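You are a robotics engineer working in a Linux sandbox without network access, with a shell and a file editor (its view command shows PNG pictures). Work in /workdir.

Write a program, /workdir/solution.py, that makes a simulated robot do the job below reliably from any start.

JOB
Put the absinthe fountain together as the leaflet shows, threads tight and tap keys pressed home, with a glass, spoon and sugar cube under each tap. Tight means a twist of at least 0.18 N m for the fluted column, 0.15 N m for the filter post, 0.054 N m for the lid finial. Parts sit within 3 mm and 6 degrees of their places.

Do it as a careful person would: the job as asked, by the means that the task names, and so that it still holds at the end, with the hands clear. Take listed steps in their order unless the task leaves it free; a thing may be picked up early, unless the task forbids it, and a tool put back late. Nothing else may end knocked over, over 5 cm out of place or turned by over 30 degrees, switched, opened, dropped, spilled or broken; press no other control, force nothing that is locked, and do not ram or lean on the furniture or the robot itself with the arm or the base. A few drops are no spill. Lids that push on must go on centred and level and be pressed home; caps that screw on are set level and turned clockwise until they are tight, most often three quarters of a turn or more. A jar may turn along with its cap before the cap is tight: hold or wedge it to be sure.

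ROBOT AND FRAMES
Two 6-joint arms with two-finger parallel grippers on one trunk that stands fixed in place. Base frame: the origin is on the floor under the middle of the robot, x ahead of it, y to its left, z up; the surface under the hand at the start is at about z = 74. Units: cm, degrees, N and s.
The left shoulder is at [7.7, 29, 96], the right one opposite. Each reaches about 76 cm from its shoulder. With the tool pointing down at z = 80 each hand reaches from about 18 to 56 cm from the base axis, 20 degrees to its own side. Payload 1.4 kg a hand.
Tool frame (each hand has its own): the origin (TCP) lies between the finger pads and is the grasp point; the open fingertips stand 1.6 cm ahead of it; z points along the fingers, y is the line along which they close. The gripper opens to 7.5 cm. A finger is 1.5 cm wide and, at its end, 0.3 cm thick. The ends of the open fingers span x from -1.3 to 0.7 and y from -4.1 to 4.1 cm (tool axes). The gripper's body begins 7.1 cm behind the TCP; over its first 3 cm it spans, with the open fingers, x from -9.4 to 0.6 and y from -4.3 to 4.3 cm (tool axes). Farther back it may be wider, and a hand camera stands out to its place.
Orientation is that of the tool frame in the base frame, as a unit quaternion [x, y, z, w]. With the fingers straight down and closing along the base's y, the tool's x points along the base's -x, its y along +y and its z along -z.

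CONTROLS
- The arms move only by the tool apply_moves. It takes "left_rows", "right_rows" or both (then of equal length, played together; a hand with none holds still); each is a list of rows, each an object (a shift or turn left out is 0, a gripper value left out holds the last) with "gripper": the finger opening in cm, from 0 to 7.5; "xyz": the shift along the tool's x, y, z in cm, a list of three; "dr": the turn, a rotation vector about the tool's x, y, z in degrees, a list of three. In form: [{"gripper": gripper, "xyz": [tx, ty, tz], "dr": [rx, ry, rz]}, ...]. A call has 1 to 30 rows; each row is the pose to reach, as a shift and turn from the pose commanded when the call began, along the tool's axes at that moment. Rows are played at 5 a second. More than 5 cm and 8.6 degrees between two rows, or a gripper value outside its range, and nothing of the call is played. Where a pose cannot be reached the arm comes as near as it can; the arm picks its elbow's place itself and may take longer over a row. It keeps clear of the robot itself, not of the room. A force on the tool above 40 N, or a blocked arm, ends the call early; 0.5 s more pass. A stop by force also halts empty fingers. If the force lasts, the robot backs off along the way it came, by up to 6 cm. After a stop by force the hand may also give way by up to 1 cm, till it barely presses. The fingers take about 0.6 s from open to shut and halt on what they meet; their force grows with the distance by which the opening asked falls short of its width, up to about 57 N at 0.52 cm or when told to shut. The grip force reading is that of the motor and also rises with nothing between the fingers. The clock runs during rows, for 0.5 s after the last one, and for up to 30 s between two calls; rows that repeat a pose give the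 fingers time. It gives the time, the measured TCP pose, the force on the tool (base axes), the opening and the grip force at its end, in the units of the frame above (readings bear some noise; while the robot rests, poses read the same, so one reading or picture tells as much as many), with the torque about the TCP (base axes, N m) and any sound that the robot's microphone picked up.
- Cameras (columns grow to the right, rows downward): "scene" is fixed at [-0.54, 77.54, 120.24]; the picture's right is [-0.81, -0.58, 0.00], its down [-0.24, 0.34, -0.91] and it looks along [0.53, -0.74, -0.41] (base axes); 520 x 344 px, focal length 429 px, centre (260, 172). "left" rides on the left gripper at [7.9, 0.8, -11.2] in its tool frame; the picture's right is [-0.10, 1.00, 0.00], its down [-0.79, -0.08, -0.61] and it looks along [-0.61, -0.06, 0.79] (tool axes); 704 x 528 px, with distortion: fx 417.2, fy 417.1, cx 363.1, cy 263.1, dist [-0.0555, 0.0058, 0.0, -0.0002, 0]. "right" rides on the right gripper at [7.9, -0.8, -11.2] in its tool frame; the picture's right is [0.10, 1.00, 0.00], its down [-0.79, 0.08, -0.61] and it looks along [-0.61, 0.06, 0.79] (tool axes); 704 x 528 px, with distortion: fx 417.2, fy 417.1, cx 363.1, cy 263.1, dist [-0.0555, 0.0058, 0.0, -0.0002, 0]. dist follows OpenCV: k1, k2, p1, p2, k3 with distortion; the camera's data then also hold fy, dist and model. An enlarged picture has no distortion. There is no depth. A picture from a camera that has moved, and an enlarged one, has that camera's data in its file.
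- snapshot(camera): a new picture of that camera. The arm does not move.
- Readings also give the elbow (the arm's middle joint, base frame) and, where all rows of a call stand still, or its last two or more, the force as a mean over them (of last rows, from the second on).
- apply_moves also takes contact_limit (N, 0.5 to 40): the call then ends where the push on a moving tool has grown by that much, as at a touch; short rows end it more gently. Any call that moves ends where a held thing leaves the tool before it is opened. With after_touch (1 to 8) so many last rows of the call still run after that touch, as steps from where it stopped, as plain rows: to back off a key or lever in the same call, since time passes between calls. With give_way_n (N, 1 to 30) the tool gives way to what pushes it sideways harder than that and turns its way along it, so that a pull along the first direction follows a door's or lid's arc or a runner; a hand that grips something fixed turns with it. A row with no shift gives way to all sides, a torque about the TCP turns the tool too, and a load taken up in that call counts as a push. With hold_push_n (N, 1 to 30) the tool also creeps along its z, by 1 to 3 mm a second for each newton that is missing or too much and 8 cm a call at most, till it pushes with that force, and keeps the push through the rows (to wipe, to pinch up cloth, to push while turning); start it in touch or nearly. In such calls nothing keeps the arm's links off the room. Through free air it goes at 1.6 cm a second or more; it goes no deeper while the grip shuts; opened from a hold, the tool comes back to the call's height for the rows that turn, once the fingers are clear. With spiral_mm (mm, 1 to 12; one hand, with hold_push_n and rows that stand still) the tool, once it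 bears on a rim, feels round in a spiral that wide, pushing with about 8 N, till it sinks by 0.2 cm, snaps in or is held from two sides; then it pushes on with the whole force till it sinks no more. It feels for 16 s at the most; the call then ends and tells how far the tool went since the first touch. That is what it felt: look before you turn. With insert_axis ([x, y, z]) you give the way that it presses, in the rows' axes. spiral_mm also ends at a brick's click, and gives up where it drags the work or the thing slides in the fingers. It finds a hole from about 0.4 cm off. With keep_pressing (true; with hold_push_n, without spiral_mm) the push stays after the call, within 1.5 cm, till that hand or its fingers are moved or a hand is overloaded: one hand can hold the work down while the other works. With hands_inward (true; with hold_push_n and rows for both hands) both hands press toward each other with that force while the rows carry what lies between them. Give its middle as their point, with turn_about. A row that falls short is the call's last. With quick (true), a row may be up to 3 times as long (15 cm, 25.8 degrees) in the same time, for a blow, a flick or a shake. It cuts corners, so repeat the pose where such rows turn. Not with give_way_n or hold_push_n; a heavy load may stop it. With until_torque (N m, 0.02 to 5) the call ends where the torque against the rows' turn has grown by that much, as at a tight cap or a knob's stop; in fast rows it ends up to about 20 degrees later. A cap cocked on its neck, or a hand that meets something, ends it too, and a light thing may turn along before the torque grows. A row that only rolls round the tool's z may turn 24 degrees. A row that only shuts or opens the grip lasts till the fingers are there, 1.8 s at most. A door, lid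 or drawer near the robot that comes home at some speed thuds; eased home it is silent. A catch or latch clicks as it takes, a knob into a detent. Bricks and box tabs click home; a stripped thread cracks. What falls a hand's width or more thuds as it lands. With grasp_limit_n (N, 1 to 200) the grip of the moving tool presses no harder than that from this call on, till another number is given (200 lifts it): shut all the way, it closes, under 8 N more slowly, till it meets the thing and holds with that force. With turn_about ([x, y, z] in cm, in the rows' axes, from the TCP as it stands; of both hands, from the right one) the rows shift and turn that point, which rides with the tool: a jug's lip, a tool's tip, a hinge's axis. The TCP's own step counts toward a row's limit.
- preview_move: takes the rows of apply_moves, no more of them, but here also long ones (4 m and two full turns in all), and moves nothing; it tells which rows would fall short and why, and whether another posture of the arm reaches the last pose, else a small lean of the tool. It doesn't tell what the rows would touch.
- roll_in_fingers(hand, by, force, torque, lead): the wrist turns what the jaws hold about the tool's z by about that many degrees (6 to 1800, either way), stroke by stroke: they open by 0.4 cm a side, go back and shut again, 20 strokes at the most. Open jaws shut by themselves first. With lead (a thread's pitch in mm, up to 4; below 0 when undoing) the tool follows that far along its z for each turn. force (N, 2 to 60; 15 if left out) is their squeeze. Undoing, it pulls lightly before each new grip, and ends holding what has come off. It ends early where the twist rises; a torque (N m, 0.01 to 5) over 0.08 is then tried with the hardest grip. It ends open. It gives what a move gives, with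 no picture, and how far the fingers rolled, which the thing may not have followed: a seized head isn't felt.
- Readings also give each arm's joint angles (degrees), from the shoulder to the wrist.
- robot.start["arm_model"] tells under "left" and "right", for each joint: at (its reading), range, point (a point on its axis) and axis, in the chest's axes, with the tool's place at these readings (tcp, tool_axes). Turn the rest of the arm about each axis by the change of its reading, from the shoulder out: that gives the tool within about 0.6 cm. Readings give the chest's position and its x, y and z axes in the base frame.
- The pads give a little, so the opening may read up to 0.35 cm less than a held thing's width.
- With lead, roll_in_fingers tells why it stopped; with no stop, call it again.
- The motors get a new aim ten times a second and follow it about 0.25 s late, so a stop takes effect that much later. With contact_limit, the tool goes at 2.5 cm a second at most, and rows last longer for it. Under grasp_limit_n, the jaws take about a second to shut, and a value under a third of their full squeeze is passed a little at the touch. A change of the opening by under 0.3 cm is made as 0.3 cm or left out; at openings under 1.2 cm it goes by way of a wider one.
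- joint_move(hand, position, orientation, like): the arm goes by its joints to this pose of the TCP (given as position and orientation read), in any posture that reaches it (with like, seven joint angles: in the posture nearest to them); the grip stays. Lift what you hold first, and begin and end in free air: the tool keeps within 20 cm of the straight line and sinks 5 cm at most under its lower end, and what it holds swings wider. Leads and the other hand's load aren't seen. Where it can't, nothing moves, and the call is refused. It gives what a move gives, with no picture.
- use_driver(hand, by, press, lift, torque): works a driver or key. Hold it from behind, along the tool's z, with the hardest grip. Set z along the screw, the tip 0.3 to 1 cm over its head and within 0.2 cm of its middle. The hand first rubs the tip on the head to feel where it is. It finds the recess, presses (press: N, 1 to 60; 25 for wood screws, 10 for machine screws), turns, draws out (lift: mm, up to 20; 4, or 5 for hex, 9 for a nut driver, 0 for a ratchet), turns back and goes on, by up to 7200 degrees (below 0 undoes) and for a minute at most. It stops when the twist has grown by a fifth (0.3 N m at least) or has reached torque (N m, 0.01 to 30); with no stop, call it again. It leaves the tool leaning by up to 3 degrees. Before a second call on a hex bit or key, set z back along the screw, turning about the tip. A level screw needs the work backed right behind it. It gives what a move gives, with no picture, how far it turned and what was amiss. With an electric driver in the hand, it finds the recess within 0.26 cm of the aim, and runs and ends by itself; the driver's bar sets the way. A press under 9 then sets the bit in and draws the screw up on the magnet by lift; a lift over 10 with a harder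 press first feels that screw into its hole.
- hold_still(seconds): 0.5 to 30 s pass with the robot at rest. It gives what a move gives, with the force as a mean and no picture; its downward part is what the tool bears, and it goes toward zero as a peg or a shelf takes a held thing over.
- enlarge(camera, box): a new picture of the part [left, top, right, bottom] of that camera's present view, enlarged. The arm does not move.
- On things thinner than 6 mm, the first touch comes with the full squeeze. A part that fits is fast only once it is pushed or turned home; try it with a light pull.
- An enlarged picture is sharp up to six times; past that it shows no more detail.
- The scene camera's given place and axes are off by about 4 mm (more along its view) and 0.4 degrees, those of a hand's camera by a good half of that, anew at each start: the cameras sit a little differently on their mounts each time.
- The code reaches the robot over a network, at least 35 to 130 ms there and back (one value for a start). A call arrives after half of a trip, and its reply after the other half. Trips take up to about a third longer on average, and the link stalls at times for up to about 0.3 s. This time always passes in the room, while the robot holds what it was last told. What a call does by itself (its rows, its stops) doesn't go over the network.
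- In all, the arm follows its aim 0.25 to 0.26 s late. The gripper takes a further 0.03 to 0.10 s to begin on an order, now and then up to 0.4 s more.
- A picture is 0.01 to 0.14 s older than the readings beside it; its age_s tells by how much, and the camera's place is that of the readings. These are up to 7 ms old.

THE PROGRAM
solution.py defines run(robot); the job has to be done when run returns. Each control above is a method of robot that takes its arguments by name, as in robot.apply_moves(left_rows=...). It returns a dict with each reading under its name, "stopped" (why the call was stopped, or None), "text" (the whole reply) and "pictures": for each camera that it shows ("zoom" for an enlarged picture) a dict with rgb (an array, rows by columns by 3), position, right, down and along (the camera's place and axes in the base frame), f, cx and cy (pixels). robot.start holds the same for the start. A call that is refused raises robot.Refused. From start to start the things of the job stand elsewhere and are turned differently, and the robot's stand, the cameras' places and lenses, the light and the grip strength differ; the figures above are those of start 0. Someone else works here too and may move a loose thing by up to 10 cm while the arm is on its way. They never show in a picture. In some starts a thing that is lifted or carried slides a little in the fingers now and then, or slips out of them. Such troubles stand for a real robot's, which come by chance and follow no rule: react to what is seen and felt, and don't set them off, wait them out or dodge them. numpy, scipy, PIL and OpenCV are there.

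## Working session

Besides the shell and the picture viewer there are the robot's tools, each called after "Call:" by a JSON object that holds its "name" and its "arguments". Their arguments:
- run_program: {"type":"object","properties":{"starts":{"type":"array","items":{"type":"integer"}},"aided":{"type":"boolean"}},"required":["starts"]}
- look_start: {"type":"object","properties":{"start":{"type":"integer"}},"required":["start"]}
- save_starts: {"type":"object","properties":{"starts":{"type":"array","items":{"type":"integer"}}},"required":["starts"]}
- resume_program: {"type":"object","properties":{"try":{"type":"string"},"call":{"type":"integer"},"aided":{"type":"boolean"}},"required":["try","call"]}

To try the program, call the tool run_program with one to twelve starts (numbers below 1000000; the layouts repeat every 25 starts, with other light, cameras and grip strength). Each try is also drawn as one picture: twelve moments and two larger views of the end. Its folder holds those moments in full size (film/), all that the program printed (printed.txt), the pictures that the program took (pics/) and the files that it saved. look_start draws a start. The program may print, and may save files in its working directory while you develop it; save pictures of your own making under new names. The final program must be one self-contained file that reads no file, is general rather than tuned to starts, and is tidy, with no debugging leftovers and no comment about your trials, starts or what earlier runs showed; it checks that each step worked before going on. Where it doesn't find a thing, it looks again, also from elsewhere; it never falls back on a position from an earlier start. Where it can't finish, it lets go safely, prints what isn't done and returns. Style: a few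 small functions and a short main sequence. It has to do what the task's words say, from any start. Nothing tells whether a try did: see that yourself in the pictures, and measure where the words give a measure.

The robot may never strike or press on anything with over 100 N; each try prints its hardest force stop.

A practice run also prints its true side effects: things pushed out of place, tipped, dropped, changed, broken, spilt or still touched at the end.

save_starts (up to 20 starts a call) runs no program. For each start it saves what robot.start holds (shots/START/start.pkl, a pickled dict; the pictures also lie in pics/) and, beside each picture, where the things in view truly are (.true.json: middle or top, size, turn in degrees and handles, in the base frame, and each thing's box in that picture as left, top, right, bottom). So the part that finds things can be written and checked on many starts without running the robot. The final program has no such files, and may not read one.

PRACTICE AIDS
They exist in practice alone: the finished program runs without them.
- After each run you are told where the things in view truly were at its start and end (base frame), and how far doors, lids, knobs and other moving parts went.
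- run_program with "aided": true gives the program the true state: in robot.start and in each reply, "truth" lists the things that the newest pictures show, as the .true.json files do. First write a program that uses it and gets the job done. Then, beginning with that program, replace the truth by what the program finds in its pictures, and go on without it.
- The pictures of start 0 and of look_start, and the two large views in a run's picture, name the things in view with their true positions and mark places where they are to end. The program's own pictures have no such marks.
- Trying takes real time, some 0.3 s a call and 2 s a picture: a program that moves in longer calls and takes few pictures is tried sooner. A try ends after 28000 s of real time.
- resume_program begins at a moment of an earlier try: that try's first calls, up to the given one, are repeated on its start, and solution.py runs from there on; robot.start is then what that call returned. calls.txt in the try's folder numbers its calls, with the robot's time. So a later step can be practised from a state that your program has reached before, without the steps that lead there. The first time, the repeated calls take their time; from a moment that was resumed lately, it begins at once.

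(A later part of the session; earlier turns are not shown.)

```bash
cd /workdir; cat src/f_motion.py src/g_world.py
```

```text
# ---------------------------------------------------------------- moving the arms

STIFFNESS = np.radians([80, 78, 80, 11, 10, 10])  # N m per degree
DEAD_BAND = np.array([0.12, 0.4, 0.22, 0.17, 0.18, 0.19])
SLAB, TRUNK = box((-20, 16), (-45, 45), (78.5, 85.6), 50), box((-20, 5), (-14, 14), (70, 104), 50)
UNSEEN = thinned(box((17, 90), (-60, 60), (TABLE, TABLE + 20), 50).surface(2.5), 2)
MOUNT = Shape(bulk=[rod((0, 0, -10), (0, 0, 4), 4.6)], step=1.5)
WIDE = 7.5


def camera_pose(data):
    T = pose(data["position"])
    T[:3, :3] = Rotation.from_matrix(np.c_[data["right"], data["down"], data["along"]]).as_matrix()
    return T


class Arm:
    """One arm. Its methods take true poses and joint angles, and make up for the arm's errors."""

    def __init__(self, world, name, side):
        self.world, self.name, self.side = world, name, side
        start, belief = world.robot.start, world.belief
        self.origin = pose((6, 30 * side, 96))
        self.shoulder = Body(belief, "shoulder", self.origin, [0.5, 0.8, 0.5, 1.2, 0.8, 0.6])
        self.tool = Joints(belief, side, self.shoulder)
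        self.held, self.hold, self.bias, self.squeeze = None, None, np.zeros(6), 200
        self.sense(start)
        self.command = self.tool.read
        mount = inv(self.origin @ forward(side, self.command)) @ camera_pose(start["pictures"][name])
        self.camera = Body(belief, name, mount, [0.25, 0.25, 0.25, 0.12, 0.12, 0.12], self.tool)

    @property
    def other(self):
        return next(arm for arm in self.world.arms if arm is not self)

    def sense(self, reply):
        q = np.delete(reply[self.name + "_joint angles"], 2)
        miss = reply[self.name + "_position"] - (self.origin @ forward(self.side, q))[:3, 3]
        q = q + np.degrees(np.linalg.pinv(levers(self.side, q).T) @ miss)
        self.opening = reply[self.name + "_grip_width"]
        self.tool.sense(q, -self.torques(q, 0))
        self.state = q, self.opening

    def torques(self, q, push):
        """The joint torques that bear the held thing and push down with that force."""
        if self.held is None:
            return levers(self.side, q) @ UP * -push / 100
        centre = apply(self.held.local, self.held.shape.middle)
        return levers(self.side, q, centre) @ UP * (WEIGHTS.get(self.held.kind, 0) - push) / 100

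    def postures(self, poses):
        return inverse(self.side, inv(self.shoulder.pose) @ poses)

    def solve(self, T):
        """The joint angles for a tool pose, or None if it is out of reach."""
        q = self.postures(T)
        return q if self.slack(q) > 0 else None

    def slack(self, q):
        """How many degrees are left to the nearest joint limit or singular posture."""
        q = q - self.tool.offsets
        return np.nan_to_num(np.minimum(q - LIMITS[:, 0], LIMITS[:, 1] - q).min(-1), nan=-99)

    def pose_at(self, q):
        return self.shoulder.pose @ forward(self.side, q)

    def bodywork(self, q=None):
        """The arm's shapes, and where they are now or in another posture."""
        frames = self.shoulder.pose @ (self.tool.frames if q is None else links(self.side, q))
        T = frames[-1] @ HOME_TOOL
        return ([(FINGERS[s], T @ pose((0, s * self.opening / 2, 0))) for s in (1, -1)] + [(PALM, T), (STALK, T)]
                + [(shape, frames[k]) for k, shape in LINKS.items()])

    def play(self, commands, opening=None, **options):
        """Sends joint commands as rows, with more rows between those that lie far apart."""
        rows, last = [], self.command
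        for q in commands:
            step = untwist(inv(forward(self.side, last)) @ forward(self.side, q))
            rows += list(np.linspace(last, q, int(max(norm(step[:3]) / 7.5, norm(step[3:]) / 4.4)) + 2)[1:])
            last = q
        grip = {} if opening is None else {"gripper": float(np.clip(opening, 0, WIDE))}
        for chunk in np.array_split(rows, (len(rows) + 29) // 30):
            steps = [untwist(inv(forward(self.side, self.command)) @ forward(self.side, q)) for q in chunk]
            reply = self.world.robot.apply_moves(
                **{self.name + "_rows": [{"xyz": list(s[3:]), "dr": list(s[:3]), **grip} for s in steps]}, **options)
            for arm in self.world.arms:
                arm.sense(reply)
            why, short = reply["stopped"], "out of reach" in reply["text"]
            self.command = self.tool.read if why or short else chunk[-1]
            if short and abs(self.command - chunk[-1]).max() > 8:
                why = "the arm fell short"
            if why and "left the tool" in why:
                raise Lost(self.held, "a thing slipped from the fingers")
            if why:
                raise (Resisted if "torque grew" in why else Failed)(why)
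        return reply

    def follow(self, path, push=0, opening=None, grip_first=False, **options):
        """Goes through true joint angles. The commands lead by the joints' friction and by the load."""
        commands, last, lead = [self.command] * grip_first, self.tool.angles, np.zeros(6)
        for q, force in zip(path, np.broadcast_to(push, len(path))):
            lead, last = np.clip(lead + (q - last) * 2.5, -DEAD_BAND, DEAD_BAND), q
            commands.append(self.tool.reading_for(q) + lead + self.bias + self.torques(q, force) / STIFFNESS)
        return self.play(commands, opening, **options)

    def line(self, start, goal, step=1.0):
        """Joint angles along the straight way between two poses, or None."""
        turn, shift = turn_of(inv(start) @ goal), goal[:3, 3] - start[:3, 3]
        n = int(max(norm(shift), norm(turn) / 4) / step) + 1
        path = [self.solve(moved(start @ pose(turn=turn * t), start[:3, 3] + shift * t)) for t in np.arange(1, n + 1) / n]
        return None if any(q is None for q in path) else path

    def slide(self, goal, step=1.0, push=0, **options):
        """Goes straight to a pose nearby."""
        path = self.line(self.tool.pose, goal, step)
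        if path is None:
            raise Failed("a place is out of reach")
        return self.follow(path + path[-1:], push, **options)

    def glide(self, goal, step=1.0):
        """Goes straight to a pose in free air."""
        self.slide(goal, step)
        self.trim(self.solve(goal))

    def trim(self, wanted):
        """Learns from what a move in free air has left over."""
        error = wanted - self.tool.angles
        self.bias = np.clip(self.bias + error - 0.7 * np.clip(error, -0.3, 0.3), -5, 5)

    def settle(self, goal, point=(0, 0, 0), near=0.07, tries=5):
        """Corrects the pose in free air till a point of the tool is where it should be."""
        for _ in range(tries):
            miss = apply(goal, point) - apply(self.tool.pose, point)
            if norm(miss * (1, 1, 0.5)) < near and norm(turn_of(inv(goal) @ self.tool.pose)) < 0.7:
                return
            self.glide(goal)

    def grip(self, opening, squeeze=None, rows=2):
        self.squeeze = squeeze or self.squeeze
        return self.play([self.command] * rows, opening, grasp_limit_n=self.squeeze)

    def soar(self):
        """Takes the hand as high as it gets on a straight way."""
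        ways = [path for _, path, _ in Space(self).exits(self.tool.pose, self.tool.angles, 4, self.opening)]
        self.follow(max(ways, key=lambda path: self.pose_at(path[-1])[2, 3]))

    def travel(self, goal, opening=None, speed=4.0):
        """Goes to a pose by a way that keeps clear of everything."""
        space = Space(self, opening)
        out, rest = space.route(goal, speed)
        if out and len(space.openings) > 1:
            self.follow(out)
            out = []
        self.follow(out + rest + rest[-1:], opening=opening)
        self.trim(rest[-1])

    def approach(self, goal, opening=None):
        """Travels to a pose. If need be, the other arm makes way for a while."""
        try:
            self.travel(goal, opening)
        except Blocked:
            post = self.other.tool.pose
            self.world.park(self.other)
            self.travel(goal, opening)
            with contextlib.suppress(Blocked):
                self.other.travel(post)


class Space:
    """What one arm has to keep clear of: the things, and the other arm in some postures (None: as it stands)."""

    def __init__(self, arm, opening=None, touching=(), postures=(None,), ignoring=()):
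        self.arm = arm
        things = [t for t in arm.world.things if t is not arm.held and t not in ignoring]
        other = [apply(T, shape.cloud) for q in postures for shape, T in arm.other.bodywork(q)]
        other += [apply(a.shoulder.pose, MOUNT.cloud) for a in arm.world.arms] + [UNSEEN] * arm.world.wary
        self.trees = [cKDTree(np.concatenate([apply(t.pose, t.shape.cloud) for t in things if t not in spared] + other),
                              balanced_tree=False, compact_nodes=False) for spared in (touching, ())]
        self.openings = [arm.opening] + ([] if opening is None or abs(opening - arm.opening) < 0.3 else [opening])
        self.load = np.zeros((0, 4))
        if arm.held:
            self.load = np.pad(apply(arm.held.local, thinned(arm.held.shape.cloud, 0.6)), ((0, 0), (0, 1)))

    def room(self, q, openings=None):
        """The least distance to anything, up to 5 cm. The fingers and their load may meet what they are to touch."""
        arm = self.arm
        frames = arm.shoulder.pose @ links(arm.side, q)
        T, widths = frames[-1] @ HOME_TOOL, openings or self.openings
        if arm.held and arm.held.kind == "glass" and lean(T @ arm.held.local) > 25:
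            return -1
        fingers = np.concatenate([(FINGER_BALLS + (0, w / 2, 0, 0)) * (1, s, 1, 1) for w in widths for s in (1, -1)])
        room = min(5.0, 0.3 + 5 * (apply(T, fingers[:, :3])[:, 2].min() - TABLE))
        if T[0, 3] < 38 and T[2, 3] < 100:  # the robot guards its own stand by the readings
            hand, read = np.r_[fingers, PALM_BALLS], arm.origin @ forward(arm.side, q - arm.tool.offsets)
            room = min(room, SLAB.gap(apply(read, hand[:, :3])).min() - 0.7)
        groups = [(T, fingers), (T, self.load)], [(T, PALM_BALLS)] + [(frames[k], b) for k, b in LINK_BALLS.items()]
        for tree, group, table in zip(self.trees, groups, (TABLE - 1.2, TABLE)):
            points = np.concatenate([apply(T, b[:, :3]) for T, b in group])
            gaps = np.min([tree.query(points, eps=0.15, distance_upper_bound=max(room, 0) + 1)[0], SLAB.gap(points) + 0.5,
                           TRUNK.gap(points), points[:, 2] - table], 0)
            room = min(room, (gaps - np.concatenate([b[:, 3] for _, b in group])).min())
        return room

    def walk(self, way, length, need, speed, openings=None):
        """Steps along a way (a function from 0..1 to joint angles), slowly where it is narrow; None if blocked."""
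        path, t, step = [], 0.0, 0.5
        while t < 1:
            t = min(1.0, t + step / max(length, 0.01))
            q = way(t)
            room = -1 if q is None else self.room(q, openings)
            if room < need:
                return None
            path.append(q)
            step = np.clip(0.8 * room, 0.6, min(speed, step + 0.25 * speed, 0.7 + 0.5 * length * (1 - t)))
        return path

    def exits(self, T, q, speed, opening):
        """Straight ways out from a pose, each as (cost, path, room at its end)."""
        room = self.room(q, [opening])
        out = [(0, [q], self.room(q))]
        back, level = -T[:3, 2], unit(-T[:3, 2] * (1, 1, 0) + 0.2 * T[:3, 0] * (1, 1, 0))
        shifts = [(UP * h, 0) for h in (3, 7, 12, 19)] + [(d * v, 0) for d in (5, 10) for v in (back, level)]
        for shift, tilt in shifts + [(UP * 10, 14), (UP * 10, 26), (UP * 7 + level * 7, 0)] if out[0][2] < 5 else []:
            turn = np.cross(UP, level) * tilt
            path = self.walk(lambda t: self.arm.solve(moved(pose(turn=t * turn) @ T, T[:3, 3] + t * shift)), norm(shift),
                             min(room - 0.25, 1) if room > 0.55 else room - 0.15, speed, [opening])
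            if path:
                out.append((norm(shift) + tilt / 4, [q] + path, self.room(path[-1])))
        if max(end for _, _, end in out) < 0.7:
            path = self.walk(lambda t: q + 0.3 * t * (HOME_ANGLES - q), 12, room - 0.15, speed, [opening])
            out += [(12, [q] + path, self.room(path[-1]))] if path else []
        return out

    def sweep(self, stops, need, speed):
        """The way through some postures with all joints turning evenly, or None."""
        path = []
        for a, b in zip(stops, stops[1:]):
            if min(self.room(a + (b - a) * t) for t in (0.5, 0.25, 0.75)) < need:
                return None
        for a, b in zip(stops, stops[1:]):
            poses = [forward(self.arm.side, q) for q in np.linspace(a, b, 5)]
            steps = [untwist(inv(x) @ y) for x, y in zip(poses, poses[1:])]
            length = 4 * max(max(norm(s[3:]), norm(s[:3]) / 1.9) for s in steps)
            part = self.walk(lambda t: a + (b - a) * t, length, need, speed)
            if part is None:
                return None
            path += part
        return path

    def detour(self, starts, ends, need, speed):
        """Lets ways branch out from two sets of postures till they meet. Gives the stops from a start to an end."""
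        trees = [[q] for q in starts], [[q] for q in ends]
        for n in range(500):
            mine, theirs = trees[n % 2], trees[1 - n % 2]
            way, size = mine[int(len(mine) * RNG.random() ** 0.6)], RNG.choice((0.35, 1))
            T, swing = self.arm.pose_at(way[-1]), pose(turn=size * RNG.normal(0, (7, 7, 18)))
            q = self.arm.solve(moved(swing @ T, T[:3, 3] + size * RNG.normal((-3, 0, 2), 6)) if n % 4 < 2 else
                               self.arm.pose_at(way[-1] + size * RNG.normal(0.15 * (HOME_ANGLES - way[-1]), 10)))
            if q is not None and self.room(q) > need and self.sweep([way[-1], q], need, speed):
                mine.append(way + [q])
                for other in sorted(theirs, key=lambda other: norm(other[-1] - q))[:2]:
                    if self.sweep([q, other[-1]], need, speed):
                        stops = (way + [q] + other[::-1])[::-1 if n % 2 else 1]
                        for k in range(len(stops) - 2, 0, -1):
                            if self.sweep([stops[k - 1], stops[k + 1]], need, speed):
                                del stops[k]
                        return stops

    def route(self, goal, speed):
        """The way out from where the arm is, and the rest of the way to a pose."""
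        arm, end = self.arm, self.arm.solve(goal)
        if end is None or self.room(end, self.openings[-1:]) < 0.1:
            raise Blocked("a place is out of reach")
        exits = (self.exits(arm.tool.pose, arm.tool.angles, speed, self.openings[0]),
                 self.exits(goal, end, speed, self.openings[-1]))
        for need in (2.0, 1.2, 0.7):
            outs, homes = ({tuple(path[-1]): (cost, path) for cost, path, room in side if room >= need} for side in exits)
            pairs = sorted(itertools.product(outs, homes), key=lambda pair: outs[pair[0]][0] + homes[pair[1]][0])
            stops = next((pair for pair in np.array(pairs) if self.sweep(pair, need, speed)), None)
            if pairs and stops is None:
                stops = self.detour(np.array(list(outs)), np.array(list(homes)), need, speed)
            between = stops is not None and self.sweep(stops, need - 0.3, speed)
            if between:
                return outs[tuple(stops[0])][1][1:], between + homes[tuple(stops[-1])][1][-2::-1]
        raise Blocked("found no free way")


# ---------------------------------------------------------------- the robot's picture of the world

WEIGHTS = {"foot": 1.8, "column": 1.8, "knop": 0.2, "crosspiece": 1.7, "bowl": 2.0, "post": 0.7, "lid": 1.4, "finial": 0.5,
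           "key": 0.3, "saucer": 0.65, "glass": 1.4, "spoon": 0.25}
# Tool poses (x, y, z, yaw, pitch, roll) from which the left hand's camera covers its half of the table.
SURVEY = [(44, 4, 100, 0, 70, 25), (28, -4, 100, -60, 80, -25), (20, 4, 100, 30, 90, 0), (36, 14, 106, -10, 58, -15),
          (44, 28, 100, 0, 60, 25), (48, 28, 104, -30, 70, -25), (44, 28, 100, 60, 80, -25), (36, 28, 100, 60, 88, -25),
          (20, 36, 100, -30, 80, 0), (32, 44, 100, -75, 88, -25)]
PARKED = (24, 42, 103, 20, 78, 0)
SEEN = 0.33  # the least score of a convincing fit


def mirrored(side, x, y, z, yaw, pitch, roll):
    return aimed((x, side * y, z), side * yaw, pitch, side * roll)


def lookouts(arm, point, slopes, distances):
    """Tool poses in reach from which the hand's camera looks at a point."""
    poses = []
    for yaw, slope, far in itertools.product(range(-120, 121, 15), slopes, distances):
        T = aimed((0, 0, 0), yaw, slope + 24)
        poses.append(moved(T, point - far * aimed(point, yaw, slope)[:3, 2] - (T @ arm.camera.local)[:3, 3]))
    return np.array(poses)[arm.slack(arm.postures(np.array(poses))) > 2]


def sight(camera, T, point, solids):
    """How well a camera at T would see the room round a point, past some solids; and in which direction it would look."""
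    (column, row), spots = camera.lens.project(apply(inv(T), point)), point + circle(1.2, n=8)[:-1]
    hidden = np.any([shape.hides(apply(inv(X), spots), apply(inv(X), T[:3, 3])) for shape, X in solids], 0)
    ray = point - T[:3, 3]
    return (1 - hidden.mean()) * (30 / norm(ray)) ** 0.4 * (40 < column < 660 and 40 < row < 260), unit(ray)


class World:
    """The arms, the cameras and the things on the table."""

    def __init__(self, robot):
        self.robot, self.belief, self.things, self.wary = robot, Filter(), [], False
        self.arms = [Arm(self, "left", 1), Arm(self, "right", -1)]
        self.scene = Body(self.belief, "scene", camera_pose(robot.start["pictures"]["scene"]), [0.4] * 5 + [0.6])
        for camera in [self.scene] + [arm.camera for arm in self.arms]:
            camera.lens = Picture(robot.start["pictures"][camera.kind], camera)

    def take(self, camera, box=None):
        """A new picture, enlarged if a box is given."""
        reply = self.robot.enlarge(camera=camera.kind, box=box) if box else self.robot.snapshot(camera=camera.kind)
        picture = Picture(next(iter(reply["pictures"].values())), camera)
        picture.postures = [arm.state for arm in self.arms]
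        return picture

    def wake(self):
        """Lifts the hands from where they start, and shuts them."""
        for arm in self.arms:
            arm.follow(np.linspace(arm.tool.angles, arm.tool.angles - (0, 11, 0, 0, 0, 0), 4), opening=0)

    def park(self, arm):
        goal = mirrored(arm.side, *PARKED)
        if norm(untwist(inv(goal) @ arm.tool.pose)) > 4:
            arm.travel(goal, None if arm.held else 0)

    @contextlib.contextmanager
    def aloft(self):
        """Keeps the hands above all things, while their places are in doubt."""
        for arm in sorted(self.arms, key=lambda a: a.side * a.tool.pose[1, 3]):
            arm.soar()
            self.park(arm)
        self.wary = True
        try:
            yield
        finally:
            self.wary = False

    def survey(self, jitter=0):
        """Pictures of the whole table from both hands."""
        pictures = []
        for arm in self.arms:
            self.park(arm.other)
            for view in SURVEY:
                with contextlib.suppress(Failed):
                    arm.travel(mirrored(arm.side, *(view + jitter * RNG.normal(0, (2, 2, 0.5, 6, 2, 6)))))
                    pictures.append(self.take(arm.camera))
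        return pictures

    def circle_round(self, thing, point, count):
        """Takes the hands to places from which they look at a point from different sides. Yields each one's camera."""
        solids, views, chosen = [(t.shape, t.pose) for t in self.things if t is not thing], [], []
        for arm in self.arms:
            space = Space(arm, postures=())
            for T in lookouts(arm, point, (15, 28, 40, 52, 64), (32, 40, 48, 56)):
                if space.room(arm.solve(T)) > 2:
                    worth, ray = sight(arm.camera, T @ arm.camera.local, point, solids)
                    views.append([worth * (0.1 - ray[2]) ** 2 * RNG.uniform(0.8, 1), ray, arm, T])
        for _ in range(count if views else 0):
            _, ray, arm, T = max(views, key=lambda view: view[0])
            chosen.append((arm, T))
            for view in views:
                view[0] *= min(1, 1.5 * norm(view[1] - ray))
        for arm, T in sorted(chosen, key=lambda view: (view[0].side, view[1][1, 3])):
            with contextlib.suppress(Failed):
                self.park(arm.other)
                arm.travel(T, 0)
                yield arm.camera

    def blockers(self, camera, thing=None):
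        """What may hide something from a camera, in its axes."""
        back = inv(camera.pose)
        solids = [(t.shape, t.pose) for t in self.things if t is not thing]
        for arm in self.arms:
            solids += arm.bodywork()[:3 if arm.camera is camera else None]
        return [(shape, back @ T) for shape, T in solids]

    def measure(self, picture, thing, least=SEEN, shape=None):
        """Fits a thing in a picture and, if that is convincing, corrects the estimates. Gives the fit."""
        T, H = self.belief.relative(thing, picture.camera)
        cov = H @ self.belief.cov @ H.T
        fit = Fit(picture, shape or thing.shape, T, cov, self.blockers(picture.camera, thing))
        fit.used = fit.score > least
        if fit.used:
            self.belief.update(H, fit.weight, fit.pull)
        return fit

    def shown(self, camera, points):
        """Where some points are in a camera's view; those outside it or hidden by an arm are left out."""
        seen = apply(inv(camera.pose), points)
        keep = camera.lens.inside(camera.lens.project(seen)) & (seen[:, 2] > 3)
        for shape, T in self.blockers(camera)[len(self.things):]:
            keep[keep] = ~shape.hides(apply(inv(T), seen[keep]), inv(T)[:3, 3])
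        return camera.lens.project(seen[keep]), seen[keep, 2]

    def close_up(self, camera, focus, margin=0.8):
        """An enlarged picture of the room round some points, or None if the camera sees too few of them."""
        (pixels, depths), size = self.shown(camera, focus), camera.lens.size
        if len(pixels) > 0.2 * len(focus):
            share = np.clip(((np.ptp(pixels, axis=0) + 2 * margin * camera.lens.f / depths.mean()) / size).max(), 0.14, 1)
            corner = np.clip((pixels.min(0) + pixels.max(0) - share * size) / 2, 0, size * (1 - share))
            return self.take(camera, [int(v) for v in np.r_[corner, corner + share * size]])

    def look(self, cameras, things, focus):
        """Measures things in enlarged pictures. Gives each thing's best score."""
        scores = dict.fromkeys(things, 0.0)
        for picture in filter(None, (self.close_up(camera, focus) for camera in cameras)):
            for thing in things:
                scores[thing] = max(scores[thing], self.measure(picture, thing).score)
        return scores

    def recall(self, postures):
        """Lets the arms' models stand as they stood for an earlier picture."""
        for arm, (read, opening) in zip(self.arms, postures):
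            arm.tool.sense(read)
            arm.opening = opening

    def place(self, picture):
        """Notes where a picture was taken from, and which of it the arms leave free."""
        self.recall(picture.postures)
        picture.pose, picture.free = picture.camera.pose, np.ones(picture.size[::-1], np.uint8)
        for arm in self.arms:
            for shape, T in arm.bodywork()[:3 if arm.camera is picture.camera else None]:
                for solid in shape.solids:
                    corners = apply(inv(picture.pose) @ T, solid.hull.points)
                    if corners[:, 2].min() > 0.5:
                        outline = cv2.convexHull(picture.project(corners).astype(np.int32))
                        cv2.fillConvexPoly(picture.free, outline, 0)
        picture.free = cv2.erode(picture.free, np.ones((13, 13)), borderValue=0)
```

```bash
cd /workdir; cat src/h_find.py
```

```text
# ---------------------------------------------------------------- finding the things

CELL = 0.2
AREA = np.array([[12.0, -62.0], [90.0, 56.0]])


def table_grid(area, cell, z):
    """The middles of the cells that cover an area of the table, at a height over it."""
    x, y = np.meshgrid(*(np.arange(a, b, cell) for a, b in area.T), indexing="ij")
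    return np.stack([x, y, np.full_like(x, TABLE + z)], -1)


def sample(picture, image, points):
    """An image's values where points of the room show in the picture, and whether they show there."""
    seen = apply(inv(picture.pose), points)
    at = picture.project(seen).astype(np.float32)
    shown = (seen[..., 2] > 3) & (cv2.remap(picture.free, at, None, cv2.INTER_NEAREST) > 0)
    return cv2.remap(image, at, None, cv2.INTER_LINEAR), shown


def largest(mask):
    count, labels, stats, _ = cv2.connectedComponentsWithStats(mask.astype(np.uint8))
    return labels == (1 + np.argmax(stats[1:, cv2.CC_STAT_AREA]) if count > 1 else -1)


def marble(picture):
    """The largest green patch."""
    r, g, b = cv2.blur(picture.rgb, (3, 3)).astype(np.float32).transpose(2, 0, 1) + 4
    green = ((g > 1.1 * r) & (g > 1.04 * b) & (g * g > 1.22 * r * b)).astype(np.uint8)
    patch = largest(cv2.morphologyEx(green, cv2.MORPH_OPEN, np.ones((5, 5))))
    out = np.zeros(green.shape, np.float32)
    if patch.sum() > 1500:
        cv2.fillConvexPoly(out, cv2.convexHull(np.argwhere(patch)[:, ::-1]), 1)
    return out


def find_plinth(world, pictures):
    """Finds the plinth by its colour, and lets its outline give a first idea of the arms' errors."""
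    cells, masks = table_grid(AREA, 1, 1.6), [marble(p) for p in pictures]
    green, shown = np.swapaxes([sample(p, m, cells) for p, m in zip(pictures, masks)], 0, 1)
    share = (green * shown).sum(0) / (shown.sum(0) + 2)
    patch = cells[largest(share > 0.45 * share.max())][:, :2]
    if len(patch) < 100:
        raise Failed("found no plinth")
    yaw = heading(np.linalg.eigh(np.cov(patch.T))[1][:, 1])
    plinth = Body(world.belief, "plinth", pose((*patch.mean(0), TABLE), (0, 0, yaw % 180)), [0, 0, 6, 3, 3, 0])
    outline = Shape(box((-15, 15), (-5.5, 5.5), (0, 1.6), 0.5, sharp=False), step=2)
    for picture, mask in sorted(zip(pictures, masks), key=lambda x: -x[1].sum() * x[0].pose[2, 3] ** 2):
        if mask.any():
            world.recall(picture.postures)
            picture.find_slopes(mask, 2)
            world.measure(picture, plinth, shape=outline, least=0.25)
            picture.slopes = None
    return plinth


def edge_field(image):
    """How clear an edge is at each place, as a vector at twice its normal's angle."""
    gx, gy = (cv2.Sobel(image, cv2.CV_32F, *d) for d in ((0, 1), (1, 0)))
    xx, yy, xy = (np.einsum("ijk,ijk->ij", a, b) for a, b in ((gx, gx), (gy, gy), (gx, gy)))
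    return np.dstack([xx - yy, 2 * xy]) / (xx + yy + 0.25)[..., None]


def ramp(value, low, high):
    return np.clip((value - low) / (high - low), 0, 1)


def rest_pose(kind, tilt=0, height=0):
    """A thing tilted by that much, with its middle over the origin and its lowest point at that height."""
    T = pose(turn=(tilt, 0, 0))
    middle = apply(T, SHAPES[kind].middle) * bool(tilt)
    return pose((-middle[0], -middle[1], height - apply(T, SHAPES[kind].cloud)[:, 2].min())) @ T


class TopView:
    """What several pictures agree on, as seen from above at some height over the table."""

    LEVELS = np.array([0.2, 0.8, 1.4, 2.0, 3.0, 4.2, 9.0, 10.5, 12.4])

    def __init__(self, pictures, area):
        self.pictures, self.area, self.layers = pictures, area, {}
        self.cells = table_grid(area, CELL, 0)[..., :2]
        self.images = [cv2.GaussianBlur(np.log(p.rgb + np.float32(25)), (0, 0), 0.8) - p.camera.grey for p in pictures]
        r, g, b = self.gather(0.9, lambda image: image).transpose(2, 0, 1)
        self.colours = {"warm": ramp(g - b, 0.06, 0.22) * ramp(r - g, 0.5, 0.3) * ramp(r - g, -0.05, 0.04),
                        "green": ramp(g - r, 0.1, 0.4), "red": ramp(r - g, 0.3, 0.6),
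                        "white": ramp(np.minimum(r, b) - 0.5 * abs(r - b), 0.05, 0.3),
                        "grey": ramp(abs(g) / 5 + abs(r - g) + abs(g - b), 0.16, 0.1)}

    def gather(self, z, feature):
        """The weighted mean over the pictures of some feature of their views of a level plane."""
        cells = table_grid(self.area, CELL, z)
        total = np.zeros_like(feature(np.zeros(cells.shape, np.float32)))
        weights = np.full(cells.shape[:2], 0.2, np.float32)
        for picture, image in zip(self.pictures, self.images):
            eye = picture.pose[:3, 3]
            part = tuple(slice(*np.clip((eye[k] + np.array([-52, 52]) - self.area[0, k]) / CELL, 0, None).astype(int))
                         for k in (0, 1))
            if min(cells[part].shape[:2]) > 2:
                values, shown = sample(picture, image, cells[part])
                far = np.linalg.norm(cells[part] - eye, axis=-1)
                weight = np.float32(shown * np.minimum(1, 42 / far) ** 2 * ramp((eye[2] - TABLE - z) / far, 0.35, 0.65))
                total[part] += feature(values) * weight[..., None]
                weights[part] += weight
        return total / weights[..., None]

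    def table(self):
        """The cells in the rectangle round the bare table top."""
        bare = largest(cv2.erode(self.colours["grey"], np.ones((5, 5))) > 0.3)
        return np.outer(*(cv2.dilate(np.uint8(bare.any(k)), np.ones((21, 1))) for k in (1, 0))) > 0

    def edges(self, z):
        level = self.LEVELS[np.argmin(abs(self.LEVELS - z))]
        if level not in self.layers:
            self.layers[level] = cv2.split(cv2.GaussianBlur(self.gather(level, edge_field), (0, 0), 0.6))
        return self.layers[level]

    def match(self, shape, rest, colour, yaws):
        """For each cell: how well the shape fits there, and at which yaw."""
        points, runs = shape.edges(apply(inv(rest), 500 * UP))
        points, runs = apply(rest, points), runs @ rest[:3, :3].T
        level = (abs(runs[:, 2]) < 0.5) & (abs(points[:, 2:] - self.LEVELS).min(1) < 0.45)
        some = RNG.permutation(np.flatnonzero(level))[:90]
        inner, outer = footprint(apply(rest, shape.cloud))
        best, turn = np.full(self.cells.shape[:2], -9, np.float32), np.zeros(self.cells.shape[:2])
        for yaw in yaws:
            score = np.zeros_like(best)
            for point, run in zip(apply(spin(yaw), points[some]), runs[some]):
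                angle = np.radians(2 * (heading(run) + yaw + 90))
                for field, share in zip(self.edges(point[2]), (np.cos(angle), np.sin(angle))):
                    add_shifted(score, field, point, share / len(some))
            for group, sign in ((inner, 0.5), (outer, -0.5)) if colour else ():
                for point in apply(spin(yaw), group):
                    add_shifted(score, self.colours[colour], point, sign / len(group))
            turn[score > best] = yaw
            best = np.maximum(best, score)
        return best, turn


def add_shifted(total, field, offset, share):
    """Adds to each cell a share of the field's value at that offset from it."""
    steps = [int(round(d / CELL)) for d in offset[:2]]
    here, there = (tuple(slice(max(0, s * d), max(0, n + min(0, s * d))) for d, n in zip(steps, total.shape)) for s in (-1, 1))
    total[here] += np.float32(share) * field[there]


def footprint(cloud):
    """Some points of the table under a cloud's low part, and some just beside it."""
    cloud = cloud[cloud[:, 2] < 5, :2]
    spots = RNG.uniform(cloud.min(0) - 1.2, cloud.max(0) + 1.2, (1500, 2))
    gaps, spots = cKDTree(cloud).query(spots)[0], np.pad(spots, ((0, 0), (0, 1)))
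    return spots[gaps < 0.2][:30], spots[(gaps > 0.55) & (gaps < 1.2)][:30]


# How each kind of thing looks from above: its colour, its yaws, and the tilts and heights at which it rests.
LOOKS = {
    "plinth": ("green", range(30, 151, 2), [(0, 0)]),
    "leaflet": ("white", range(-24, 25, 3), [(0, 0)]), "rack": ("warm", range(0, 360, 6), [(0, 0)]),
    "rest": (None, [], []), "stand": (None, [], []), "spoon": (None, range(0, 360, 5), [(0, 1.5), (0, 0)]),
    "crosspiece": (None, range(0, 180, 3), [(0, 0)]), "gasket": ("red", [0], [(0, 1.4), (0, 0)]),
    "knop": ("green", [0], [(0, 0)]), "sugar": ("white", range(0, 90, 15), [(0, 0)]),
    "bowl": (None, [0], [(0, 0)]), "glass": (None, [0], [(0, 0)]), "saucer": (None, [0], [(0, 0)]),
    "lid": (None, [0], [(0, 0)]), "foot": (None, [0], [(0, 0)]), "post": ("warm", range(0, 360, 10), [(91, 0)]),
    "finial": ("warm", range(0, 360, 20), [(103, 0)]), "key": ("warm", range(0, 360, 15), [(104, 0)]),
    "column": (None, range(0, 360, 6), [(0, 1.8), (0, 0), (90, 0), (90, 1.4)]),
}
# The things, in the order in which they are sought. Those in one group look alike.
GROUPS = [["leaflet"], ["rack"], ["spoon"] * 2, ["rest"], ["gasket"], ["stand"], ["knop"], ["crosspiece"], ["post"], ["bowl"],
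          ["saucer"] * 2, ["sugar"] * 2, ["glass"] * 2, ["finial", "key", "key"], ["foot"], ["lid"], ["column"]]
# Things that are also sought by another that they lie on or under.
HINTS = {"rest": ("spoon", [(0, 2.7, -1.5), (0, -2.7, -1.5)]), "stand": ("gasket", [(0, 0, -1.4)]),
         "column": ("rack", [(7.3, 0, 1.8), (-7.3, 0, 1.8)])}
LOOSE = np.array([0.5, 0.5, 8, 0.5, 0.5, 0.05])


def spread_of(T):
    """How uncertain a resting thing's pose is, when it has just been found."""
    return LOOSE + (lean(T) > 30) * np.array([3, 3, 3, 0, 0, 0.08])


def lineage(thing):
    """A thing and all that it rides on."""
    return [thing] + (lineage(thing.parent) if thing.parent else [])


def points_of(thing):
    return apply(thing.pose, thing.shape.cloud[::len(thing.shape.cloud) // 150 + 1])


def best_views(pictures, shape, T, count):
    """The pictures that show most of a shape from nearest by."""
    points = apply(T, shape.cloud[::len(shape.cloud) // 40 + 1])
    worth = {p: sample(p, p.free, points[None])[1].mean() ** 2 / norm(p.pose[:3, 3] - points.mean(0)) for p in pictures}
    return [p for p in sorted(pictures, key=worth.get, reverse=True)[:count] if worth[p] > 0.4 * max(worth.values())]


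def likeness(pictures, shape, T, others):
    """How well a shape at about T, among other things, fits the pictures."""
    A = adjoint(pose(shape.middle) @ moved(inv(T), 0))
    cov, scores = A @ np.diag(np.square(spread_of(T) * 0.7)) @ A.T, []
    for p in best_views(pictures, shape, T, 3):
        blockers = [(t.shape, inv(p.pose) @ t.pose) for t in others]
        scores.append(Fit(p, shape, inv(p.pose) @ T, cov, blockers, rounds=2).score)
    return sum(scores) / (len(scores) + 0.2)


def candidates(view, kind, allowed, count):
    """The likeliest poses of a kind of thing, each with its score."""
    (colour, yaws, rests), out = LOOKS[kind], []
    for tilt, height in rests:
        rest = rest_pose(kind, tilt, height)
        scores, turns = view.match(SHAPES[kind], rest, colour, [0] if kind == "column" and not tilt else yaws)
        scores[~allowed] = -9
        least = 0.55 * scores.max()
        for rank in range(count + 1):
            cell = np.unravel_index(np.argmax(scores), scores.shape)
            if scores[cell] < least and rank >= count:
                break
            for yaw in range(0, 360, 30) if kind in ("key", "finial") else [0]:
                out.append((scores[cell], pose((*view.cells[cell], TABLE), (0, 0, turns[cell] + yaw)) @ rest))
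            scores[np.linalg.norm(view.cells - view.cells[cell], axis=-1) < 2.5] = -9
    return out


def free_cells(view, things):
    """The cells that none of the things stands on."""
    taken = np.zeros(view.cells.shape[:2], np.uint8)
    for thing in things:
        points = apply(thing.pose, thing.shape.cloud)
        outline = cv2.convexHull(((points[:, 1::-1] - view.area[0, ::-1]) / CELL).astype(np.int32))
        cv2.fillConvexPoly(taken, outline, 1)
    return cv2.dilate(taken, np.ones((3, 3))) == 0


def seek(world, view, kinds, allowed, lost=None):
    """The likely places of some things, as (kind, pose, likeness): the best first, and no two at one spot."""
    others = [t for t in world.things if lost not in lineage(t) and t.kind != {"spoon": "rest", "gasket": "stand"}.get(kinds[0])]
    allowed = allowed & free_cells(view, others)
    options = [(score, kind, T) for kind in set(kinds) for score, T in candidates(view, kind, allowed, len(kinds))]
    clue, offsets = HINTS.get(kinds[0], (None, []))
    options += [(0.2, kinds[0], t.pose @ pose(p)) for t in world.things if t.kind == clue for p in offsets]
    rated = [(likeness(view.pictures, SHAPES[kind], T, others), score, kind, T) for score, kind, T in options]
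    spots, wanted = [], list(kinds) * (3 if lost else 1)
    for fit, score, kind, T in sorted(rated, key=lambda x: -x[0] - 0.5 * x[1]):
        middle = apply(T, SHAPES[kind].middle)
        if kind in wanted and all(norm(middle - spot) > 2 for spot in spots):
            wanted.remove(kind)
            spots.append(middle)
            yield kind, T, fit


def refine(world, pictures, things, count=5):
    """Measures things in the pictures that show them best."""
    views = {thing: best_views(pictures, thing.shape, thing.pose, count) for thing in things}
    for picture in pictures:
        world.recall(picture.postures)
        for thing in things:
            if picture in views[thing]:
                world.measure(picture, thing, 0.4)
    world.recall([arm.state for arm in world.arms])


def table_top(things):
    """The part of the table that the things stand on."""
    spots = np.concatenate([apply(t.pose, t.shape.cloud[::9]) * (1, 1, 0) for t in things])
    return Hull(np.r_[spots, spots + 200 * UP], 50)


def take_stock(world, pictures):
    """Finds all the things in the survey's pictures, and by them the errors of the arms and cameras."""
    for picture in pictures:
        world.place(picture)
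    plinth = world.plinth = find_plinth(world, pictures)
    world.things.append(plinth)
    refine(world, pictures, [plinth], len(pictures))
    cells = table_grid(plinth.position[:2] + [[-20], [20]], 1, 0)
    for picture in pictures:
        world.place(picture)
    for arm in world.arms:
        samples = [sample(p, p.rgb, cells) for p in pictures if p.camera is arm.camera]
        arm.camera.grey = np.log(np.median(np.concatenate([rgb[shown] for rgb, shown in samples]), 0) + 25).astype(np.float32)
    view = TopView(pictures, AREA)
    table = view.table()
    for kinds in GROUPS:
        allowed = table & (view.cells[..., 0] > plinth.position[0]) if kinds == ["leaflet"] else table
        for kind, T, fit in list(seek(world, view, kinds, allowed)):
            thing = Body(world.belief, kind, T, np.zeros(6))
            thing.put(None, T, spread_of(T))
            thing.doubtful = fit < 0.36
            world.things.append(thing)
    refine(world, pictures, world.things[1:])
    world.top = table_top(world.things)
    world.look([world.scene], [plinth], points_of(plinth))


def is_there(world, thing):
    """Whether a thing is seen to be where it is believed to be, in enlarged pictures from two new sides."""
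    cameras = world.circle_round(thing, apply(thing.pose, thing.shape.middle), 2)
    scores = [world.look([camera], [thing], points_of(thing))[thing] for camera in cameras]
    return max(scores, default=0) > SEEN + 0.07 * (not thing.shape.clear)


def find_again(world, thing):
    """Looks for a thing round the place where it was last known, then all over the table."""
    if thing.parent and is_there(world, thing):
        return
    spot = ground(thing.shape, thing.pose)[:3, 3]
    room = np.concatenate([spot + circle(r, z, n=12) for r in (5, 12) for z in (0, thing.shape.middle[2] * 2)])
    for near in (True, False, False):
        pictures = (list(filter(None, (world.close_up(camera, room) for camera in world.circle_round(thing, spot, 5))))
                    if near else world.survey(1))
        for picture in pictures:
            world.place(picture)
        view = TopView(pictures, spot[:2] + np.array([[-1], [1]]) * (13 + thing.shape.radius) if near else AREA)
        for _, T, _ in seek(world, view, [thing.kind], near or view.table(), thing):
            thing.put(None, T, spread_of(T))
            refine(world, pictures, [thing])
            if is_there(world, thing):
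                return
    raise Failed(f"can't find the {thing.kind}")
```

```bash
cd /workdir; cat src/k_plan.py
```

```text
# ---------------------------------------------------------------- choosing grips

class Hold:
    """One way to hold a part: a tool pose in its axes, with the fingertips `depth` beyond that pose's origin.

    It serves for `use`: "fit" (up to the part's place), "move" (about the table) or "grab" (the same, but it
    may shift the part). The tool leaves it backward or `upward`. It may set the part down leaning by up to `tip`.
    """

    def __init__(self, T, cost, depth, width, squeeze, spare=2.0, upward=False, tip=0, use="fit"):
        self.pose = T @ pose((0.45 * depth - 0.22, 0, depth - 1.6))
        self.cost, self.width, self.squeeze, self.opening = cost, width, squeeze, min(WIDE, width + spare)
        self.upward, self.tip, self.use = upward, tip, use

    def fits(self, opening):
        """Whether fingers that have shut to that opening hold the part."""
        return abs(opening - self.width) < (1.6 if self.use == "grab" else 0.45) and opening > 0.2

    def away(self, T, distance=3.5):
        """The tool's pose T, drawn back from the part."""
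        return rise(distance) @ T if self.upward else rise(0.15 * distance) @ T @ rise(-distance)


PITCHES = (-60, -52, -44, -35, -25, -18, -10, 0, 8, 14, 18, 22, 26, 30, 33, 36, 38, 40, 42, 44, 46, 48, 51, 55, 60, 66, 74, 84,
           96, 108, 118)


def holds(point, pitches, *details, yaws=(0,), leans=(0,), roll=0, cost=0, **more):
    """Holds of a part at one point; pitches gives the least, the best and the greatest, leans turn round its x."""
    low, best, high = pitches
    return [Hold(pose(point, (aside, 0, 0)) @ aimed((0, 0, 0), yaw, pitch, roll),
                 cost + abs(pitch - best) / 50 + abs(wrap(yaw, 90)) / 80 + abs(aside) / 15, *details, **more)
            for pitch in PITCHES if low <= pitch <= high for yaw in yaws for aside in leans]


def grabs(height):
    """Holds of any small part from any side, in the axes of the table under it."""
    return [Hold(aimed(height * UP, yaw, pitch), 3 - pitch / 50, 0.5, 2.4, 8, use="grab")
            for pitch in PITCHES[15:25] for yaw in range(0, 360, 15)]


HOLDS = {
    "foot": holds((0, 0, 2.05), (33, 55, 84), 0.6, 2.6, 25),
    "column": holds((0, 0, 10.5), (0, 44, 60), 0.9, 2.8, 30) + holds((0, 0, 13.5), (14, 44, 66), 0.8, 0.76, 40, cost=4),
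    "knop": holds((0, 0, 1.15), (36, 55, 84), 0.6, 3.2, 15),
    "crosspiece": holds((0, 0, 2.4), (33, 55, 84), 0.7, 3.4, 40, 1.6, yaws=(0, 18, -18, 33, -33))
    + holds((3.4, 0, 2.2), (60, 74, 96), 0.7, 0.7, 50, 1.3, yaws=[180], leans=(20, -20, 38, -38), use="move"),
    "gasket": holds((0, 0, 0.5), (36, 51, 84), 0.3, 3.6, 6),
    "bowl": holds((0, 4.3, 8.4), (14, 36, 51), 1.0, 0.5, 25, 1.8, True, yaws=(0, 180)),
    "post": holds((0, 0, 7.2), (44, 51, 66), 0.5, 2.6, 30, 1.2, True) + holds((0, 0, 7.7), (36, 46, 46), 0.35, 2.6, 30, 1.0, True, cost=1)
    + holds((0, 0, 6.9), (-60, 22, 26), 0.6, 2.6, 30, 1.3, use="move")
    + holds((0, 0, 6.9), (0, 0, 51), 0.6, 2.6, 30, 1.3, roll=180, use="move"),
    "lid": holds((0, 0, 3.1), (30, 42, 74), 0.6, 1.8, 35, tip=6),
    "finial": holds((0, 0, 0.7), (-25, 14, 40), 0.6, 2.2, 20, 1.6) + grabs(1.2),
    "key": holds((0, 0, 2.25), (-25, 0, 18), 0.35, 2.3, 30, 1.6, yaws=[90]) + grabs(1.05),
    "saucer": holds((0, 0, 1.6), (33, 40, 74), 0.6, 5.8, 15, 1.4, tip=4),
    "glass": holds((0, 0, 7.5), (14, 22, 40), 1.2, 5.9, 12),
    "spoon": holds((8.2, 0, 0.1), (36, 51, 66), 0.7, 1.2, 20, yaws=[180])
    + holds((9, 0, 0.1), (60, 60, 84), 0.7, 1.3, 20, upward=True, yaws=[180], leans=(0, 12, -12, 22, -22), cost=0.4)
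    + holds((8.2, 0, 0.1), (74, 96, 118), 0.7, 1.2, 20, 1.3, leans=(0, 12, -12, 24, -24, 34, -34), use="move"),
    "sugar": holds((-0.2, 0, 1.3), (33, 38, 74), 0.35, 1.6, 6, 1.6, tip=10) + grabs(1.2),
}
# The turns about their axes that leave things the same; the others are round.
PERIODS = {"crosspiece": 180, "key": 180, "sugar": 90, "spoon": 360}
# The tilts at which parts may be put down on the table, if not just upright.
RESTS = {"post": (0, 91), "column": (0, 90), "finial": (103,), "key": (104,)}
Move = collections.namedtuple("Move", "merit thing arm hold grip place pose")


class Place:
    """A pose for a part in the axes of a base (None: the table); entry is the height at which the two first meet."""

    def __init__(self, base, seat, entry=0.0):
        self.base, self.seat, self.entry = base, seat, entry

    @property
    def pose(self):
        return self.seat if self.base is None else self.base.pose @ self.seat


def over_table(T, opening):
    """Tool poses, raised a little where the fingertips would meet the table."""
    tips = np.array([(x, y * opening / 2, 1.6, 1) for x in (0.75, -0.3) for y in (1, -1)])
    out = T.copy()
    out[..., 2, 3] += np.clip(TABLE + 0.1 - (T[..., 2, :] @ tips.T).min(-1), 0, 0.3)
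    return out


def best_pose(space, hold, poses, costs, opening, lift):
    """At which of some tool poses it is best to be, to draw back and to lift, as (merit, index); None if at none."""
    poses = over_table(poses, opening)
    q = space.arm.postures(np.array([poses, hold.away(poses), rise(lift) @ poses]))
    slack, best = space.arm.slack(q).min(0), None
    bounds = 0.7 * np.log((2 + np.clip(slack, 0, 23)) / 25) - 0.004 * abs(q[0, :, 4] - 90) - costs
    for i in sorted(np.flatnonzero(slack > 1), key=lambda i: -bounds[i]):
        room = 1.2
        for posture, width in zip(q[:, i], (opening, opening, hold.width)):
            if room > 0.2 and (best is None or bounds[i] + np.log(room / 1.2) > best[0]):
                room = min(room, space.room(posture, [width]))
        if room > 0.2 and (best is None or bounds[i] + np.log(room / 1.2) > best[0]):
            best = bounds[i] + np.log(room / 1.2), i
    return best


def leaning(shape, hold, angle):
    """A held part, leaning by that angle with the tool and with its lowest point as low as before."""
    T = pose(turn=hold.pose[:3, 1] * angle)
    return rise(-apply(T, shape.cloud)[:, 2].min()) @ T if angle else T


def ground(shape, T):
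    """The table under the middle of a thing at T, turned as the thing is."""
    return pose((*apply(T, shape.middle)[:2], TABLE), (0, 0, heading(T[:3, 2 if lean(T) > 30 else 0])))


def whim(thing):
    """Some chance in the choices for a thing, so that what went wrong isn't tried the same way again."""
    return RNG.normal(0, 0.2 * min(thing.mishaps, 3))


def ways(spaces, thing, T, choices, lift=2.0, last=False):
    """For each (arm, hold) that can have a thing at about T: the merit, and the thing's pose in T's axes."""
    out, spins = {}, np.array([spin(turn) for turn in range(0, 360, PERIODS.get(thing.kind, 8))])
    for arm, hold in choices:
        if thing.kind == "post" and hold.use == "fit" and lean(T) > 30:
            continue  # too short a grip to lift it level
        turns = (inv(T) @ ground(thing.shape, T))[None] if hold.use == "grab" else spins
        tips = [0, -0.5, -1] if last and hold.tip else [0]
        poses = np.concatenate([turns @ leaning(thing.shape, hold, tip * hold.tip) for tip in tips])
        best = best_pose(spaces[arm], hold, T @ poses @ hold.pose, (hold.cost - np.repeat(tips, len(turns))) / 2,
                         hold.width + 0.9 if last else hold.opening, lift)
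        if best:
            out[arm, hold] = best[0] + whim(thing), poses[best[1]]
    return out


def free_places(world, thing):
    """Places where a thing can be put down for a while: on the table, not behind the plinth; a spoon on a glass."""
    others = np.concatenate([apply(t.pose, t.shape.cloud) for t in world.things if t is not thing])
    tree, spots, places = cKDTree(others[:, :2]), table_grid(AREA, 2, 0).reshape(-1, 3), []
    if thing.kind == "spoon":
        glasses = [t for t in world.things if t.kind == "glass" and t not in [u.parent for u in world.things if u is not thing]]
        places = [Place(glass, thing.place.seat @ spin(turn)) for glass in glasses for turn in range(0, 360, 15)]
        return [p for p in places if np.linalg.norm(others - apply(p.pose, (9, 0, 0)), axis=1).min() > 4]
    beside, before, _ = apply(inv(world.plinth.pose), spots).T
    spots = spots[(world.top.gap(spots) < 0) & (before > 4 - abs(beside)) & (np.linalg.norm(spots - thing.position, axis=1) > 5)]
    reach = np.min([abs(np.linalg.norm((spots - arm.origin[:3, 3])[:, :2], axis=1) - 42) for arm in world.arms], 0)
    worth = np.minimum(tree.query(spots[:, :2])[0], 6) - 0.15 * reach - 0.05 * abs(spots[:, 1])
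    for _ in range(14 if thing.kind in RESTS else 24):
        spot = spots[np.argmax(worth)]
        worth[np.linalg.norm(spots - spot, axis=1) < 6] = -99
        places += [Place(None, pose(spot, (0, 0, yaw)) @ rest_pose(thing.kind, tilt)) for tilt in RESTS.get(thing.kind, [0])
                   for yaw in range(0, 360 if tilt else PERIODS.get(thing.kind, 1), 30)]
    return [p for p in places if tree.query(apply(p.seat, thing.shape.cloud[::5])[:, :2])[0].min() > 2]


def lift_of(thing):
    """How far a thing has to be lifted to be free."""
    return thing.place.entry + 0.6 if thing.parent is thing.place.base else 2.2 if thing.kind in ("column", "gasket") else 1.3


def spaces_for(world, touching, ignoring=()):
    return {arm: Space(arm, touching=touching, postures=(), ignoring=ignoring) for arm in world.arms}


def plan_move(world, thing, direct=True, ignoring=()):
    """The first move on a thing's best way to its place, with up to two stops (or at least one) for a new grip."""
    goal, spaces = thing.place, spaces_for(world, [thing], ignoring)
    choices = list(itertools.product(world.arms, HOLDS[thing.kind]))
    start = ways(spaces_for(world, [thing, thing.parent], ignoring), thing, thing.pose, choices, lift_of(thing))
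    end = ways(spaces_for(world, [thing, goal.base], ignoring), thing, goal.pose,
               [key for key in choices if key[1].use == "fit"], goal.entry + 0.5, True)
    onward, moves = {key: (value, goal, X) for key, (value, X) in end.items()}, []
    for count in range(3):
        moves += [Move(start[key][0] + value, thing, *key, start[key][1] @ key[1].pose, place, X @ inv(start[key][1]))
                  for key, (value, place, X) in onward.items() if key in start and (direct or count)]
        if count == 2 or not start or any(move.merit > (-3, -8)[count] for move in moves):
            return max(moves, key=lambda move: move.merit, default=None)
        later = dict(sorted(onward.items(), key=lambda x: -x[1][0])[:24])
        worth = {stop: max((value + later[key][0] - 1.5 for key, (value, _) in ways(spaces, thing, stop.pose, later).items()),
                           default=-99) for stop in free_places(world, thing)}
        wanted, onward = sorted(start, key=lambda key: -start[key][0])[:24], {}
        wanted += [key for key in choices if key[1].use != "grab" and key not in wanted and count == 0]
        for stop in [stop for stop in sorted(worth, key=worth.get, reverse=True)[:24] if worth[stop] > -99]:
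            for key, (value, X) in ways(spaces, thing, stop.pose, wanted).items():
                if key not in onward or value + worth[stop] > onward[key][0]:
                    onward[key] = value + worth[stop], stop, X


def next_move(world, thing, direct=True):
    """The next move of a thing toward its place or, if another part is on it or in the way, of that part."""
    for load in world.things:
        if load.parent is thing:
            return next_move(world, load, False)
    move, others = plan_move(world, thing, direct), [t for t in world.loose if t is not thing]
    if move is None or move.merit < -7:
        free = plan_move(world, thing, direct, others)
        if free and others and (move is None or free.merit > move.merit + 2):
            tools = [thing.pose @ free.grip, free.place.pose @ free.pose @ free.grip]
            tree = cKDTree(np.concatenate([apply(X, shape.cloud) for T in tools for near in (T, free.hold.away(T))
                                           for shape, X in free.arm.bodywork(free.arm.solve(near))]))
            move = plan_move(world, min(others, key=lambda t: tree.query(points_of(t))[0].min()), False) or move
    if move is None:
        raise Blocked(f"found no way to move the {thing.kind}")
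    return move


def shut_off(world, thing):
    """Whether the parts that come before a thing will make it hard to reach."""
    earlier = world.loose[:world.loose.index(thing)]
    was = [(t.parent, t.local) for t in earlier]
    for t in earlier:
        t.parent, t.local = t.place.base, t.place.seat
    spaces = spaces_for(world, [thing], [t for t in world.loose if t not in earlier + [thing]])
    found = ways(spaces, thing, thing.pose, itertools.product(world.arms, HOLDS[thing.kind]))
    for t, (parent, local) in zip(earlier, was):
        t.parent, t.local = parent, local
    return bool(earlier) and all(value + hold.cost / 2 < -1.2 for (_, hold), (value, _) in found.items())


def watch(world, worker, point, tools):
    """Takes the other arm out of the way of some tool poses, to where it sees a point from aside of the first."""
    arm, postures = worker.other, [q for q in map(worker.solve, tools) if q is not None]
    space, ahead = Space(arm, postures=postures), unit(point - (tools[0] @ worker.camera.local)[:3, 3])
    solids = [(t.shape, t.pose) for t in world.things if t.kind == "leaflet"] + worker.bodywork(postures[0])

    def worth(T):
        q = arm.solve(T)
        if q is None or space.room(q) < 4:
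            return 0
        seen, ray = sight(arm.camera, T @ arm.camera.local, point, solids)
        return seen * (0.1 + norm(np.cross(ray, ahead))) * (0.6 + 0.4 * norm(ray[:2]))

    rated = sorted(((worth(T), T) for T in lookouts(arm, point, (12, 25, 40), (26, 34, 42))), key=lambda x: -x[0])
    if rated and worth(arm.tool.pose) > 0.85 * rated[0][0]:
        return
    for tried, T in enumerate([T for value, T in rated[:1] + rated[:40:5] if value > 0.3]):
        with contextlib.suppress(Failed):
            if tried or Space(arm).room(arm.solve(T)) < 3.5:
                world.park(arm if tried > 1 else worker)
            return arm.travel(T, 0)
    world.park(arm)
```

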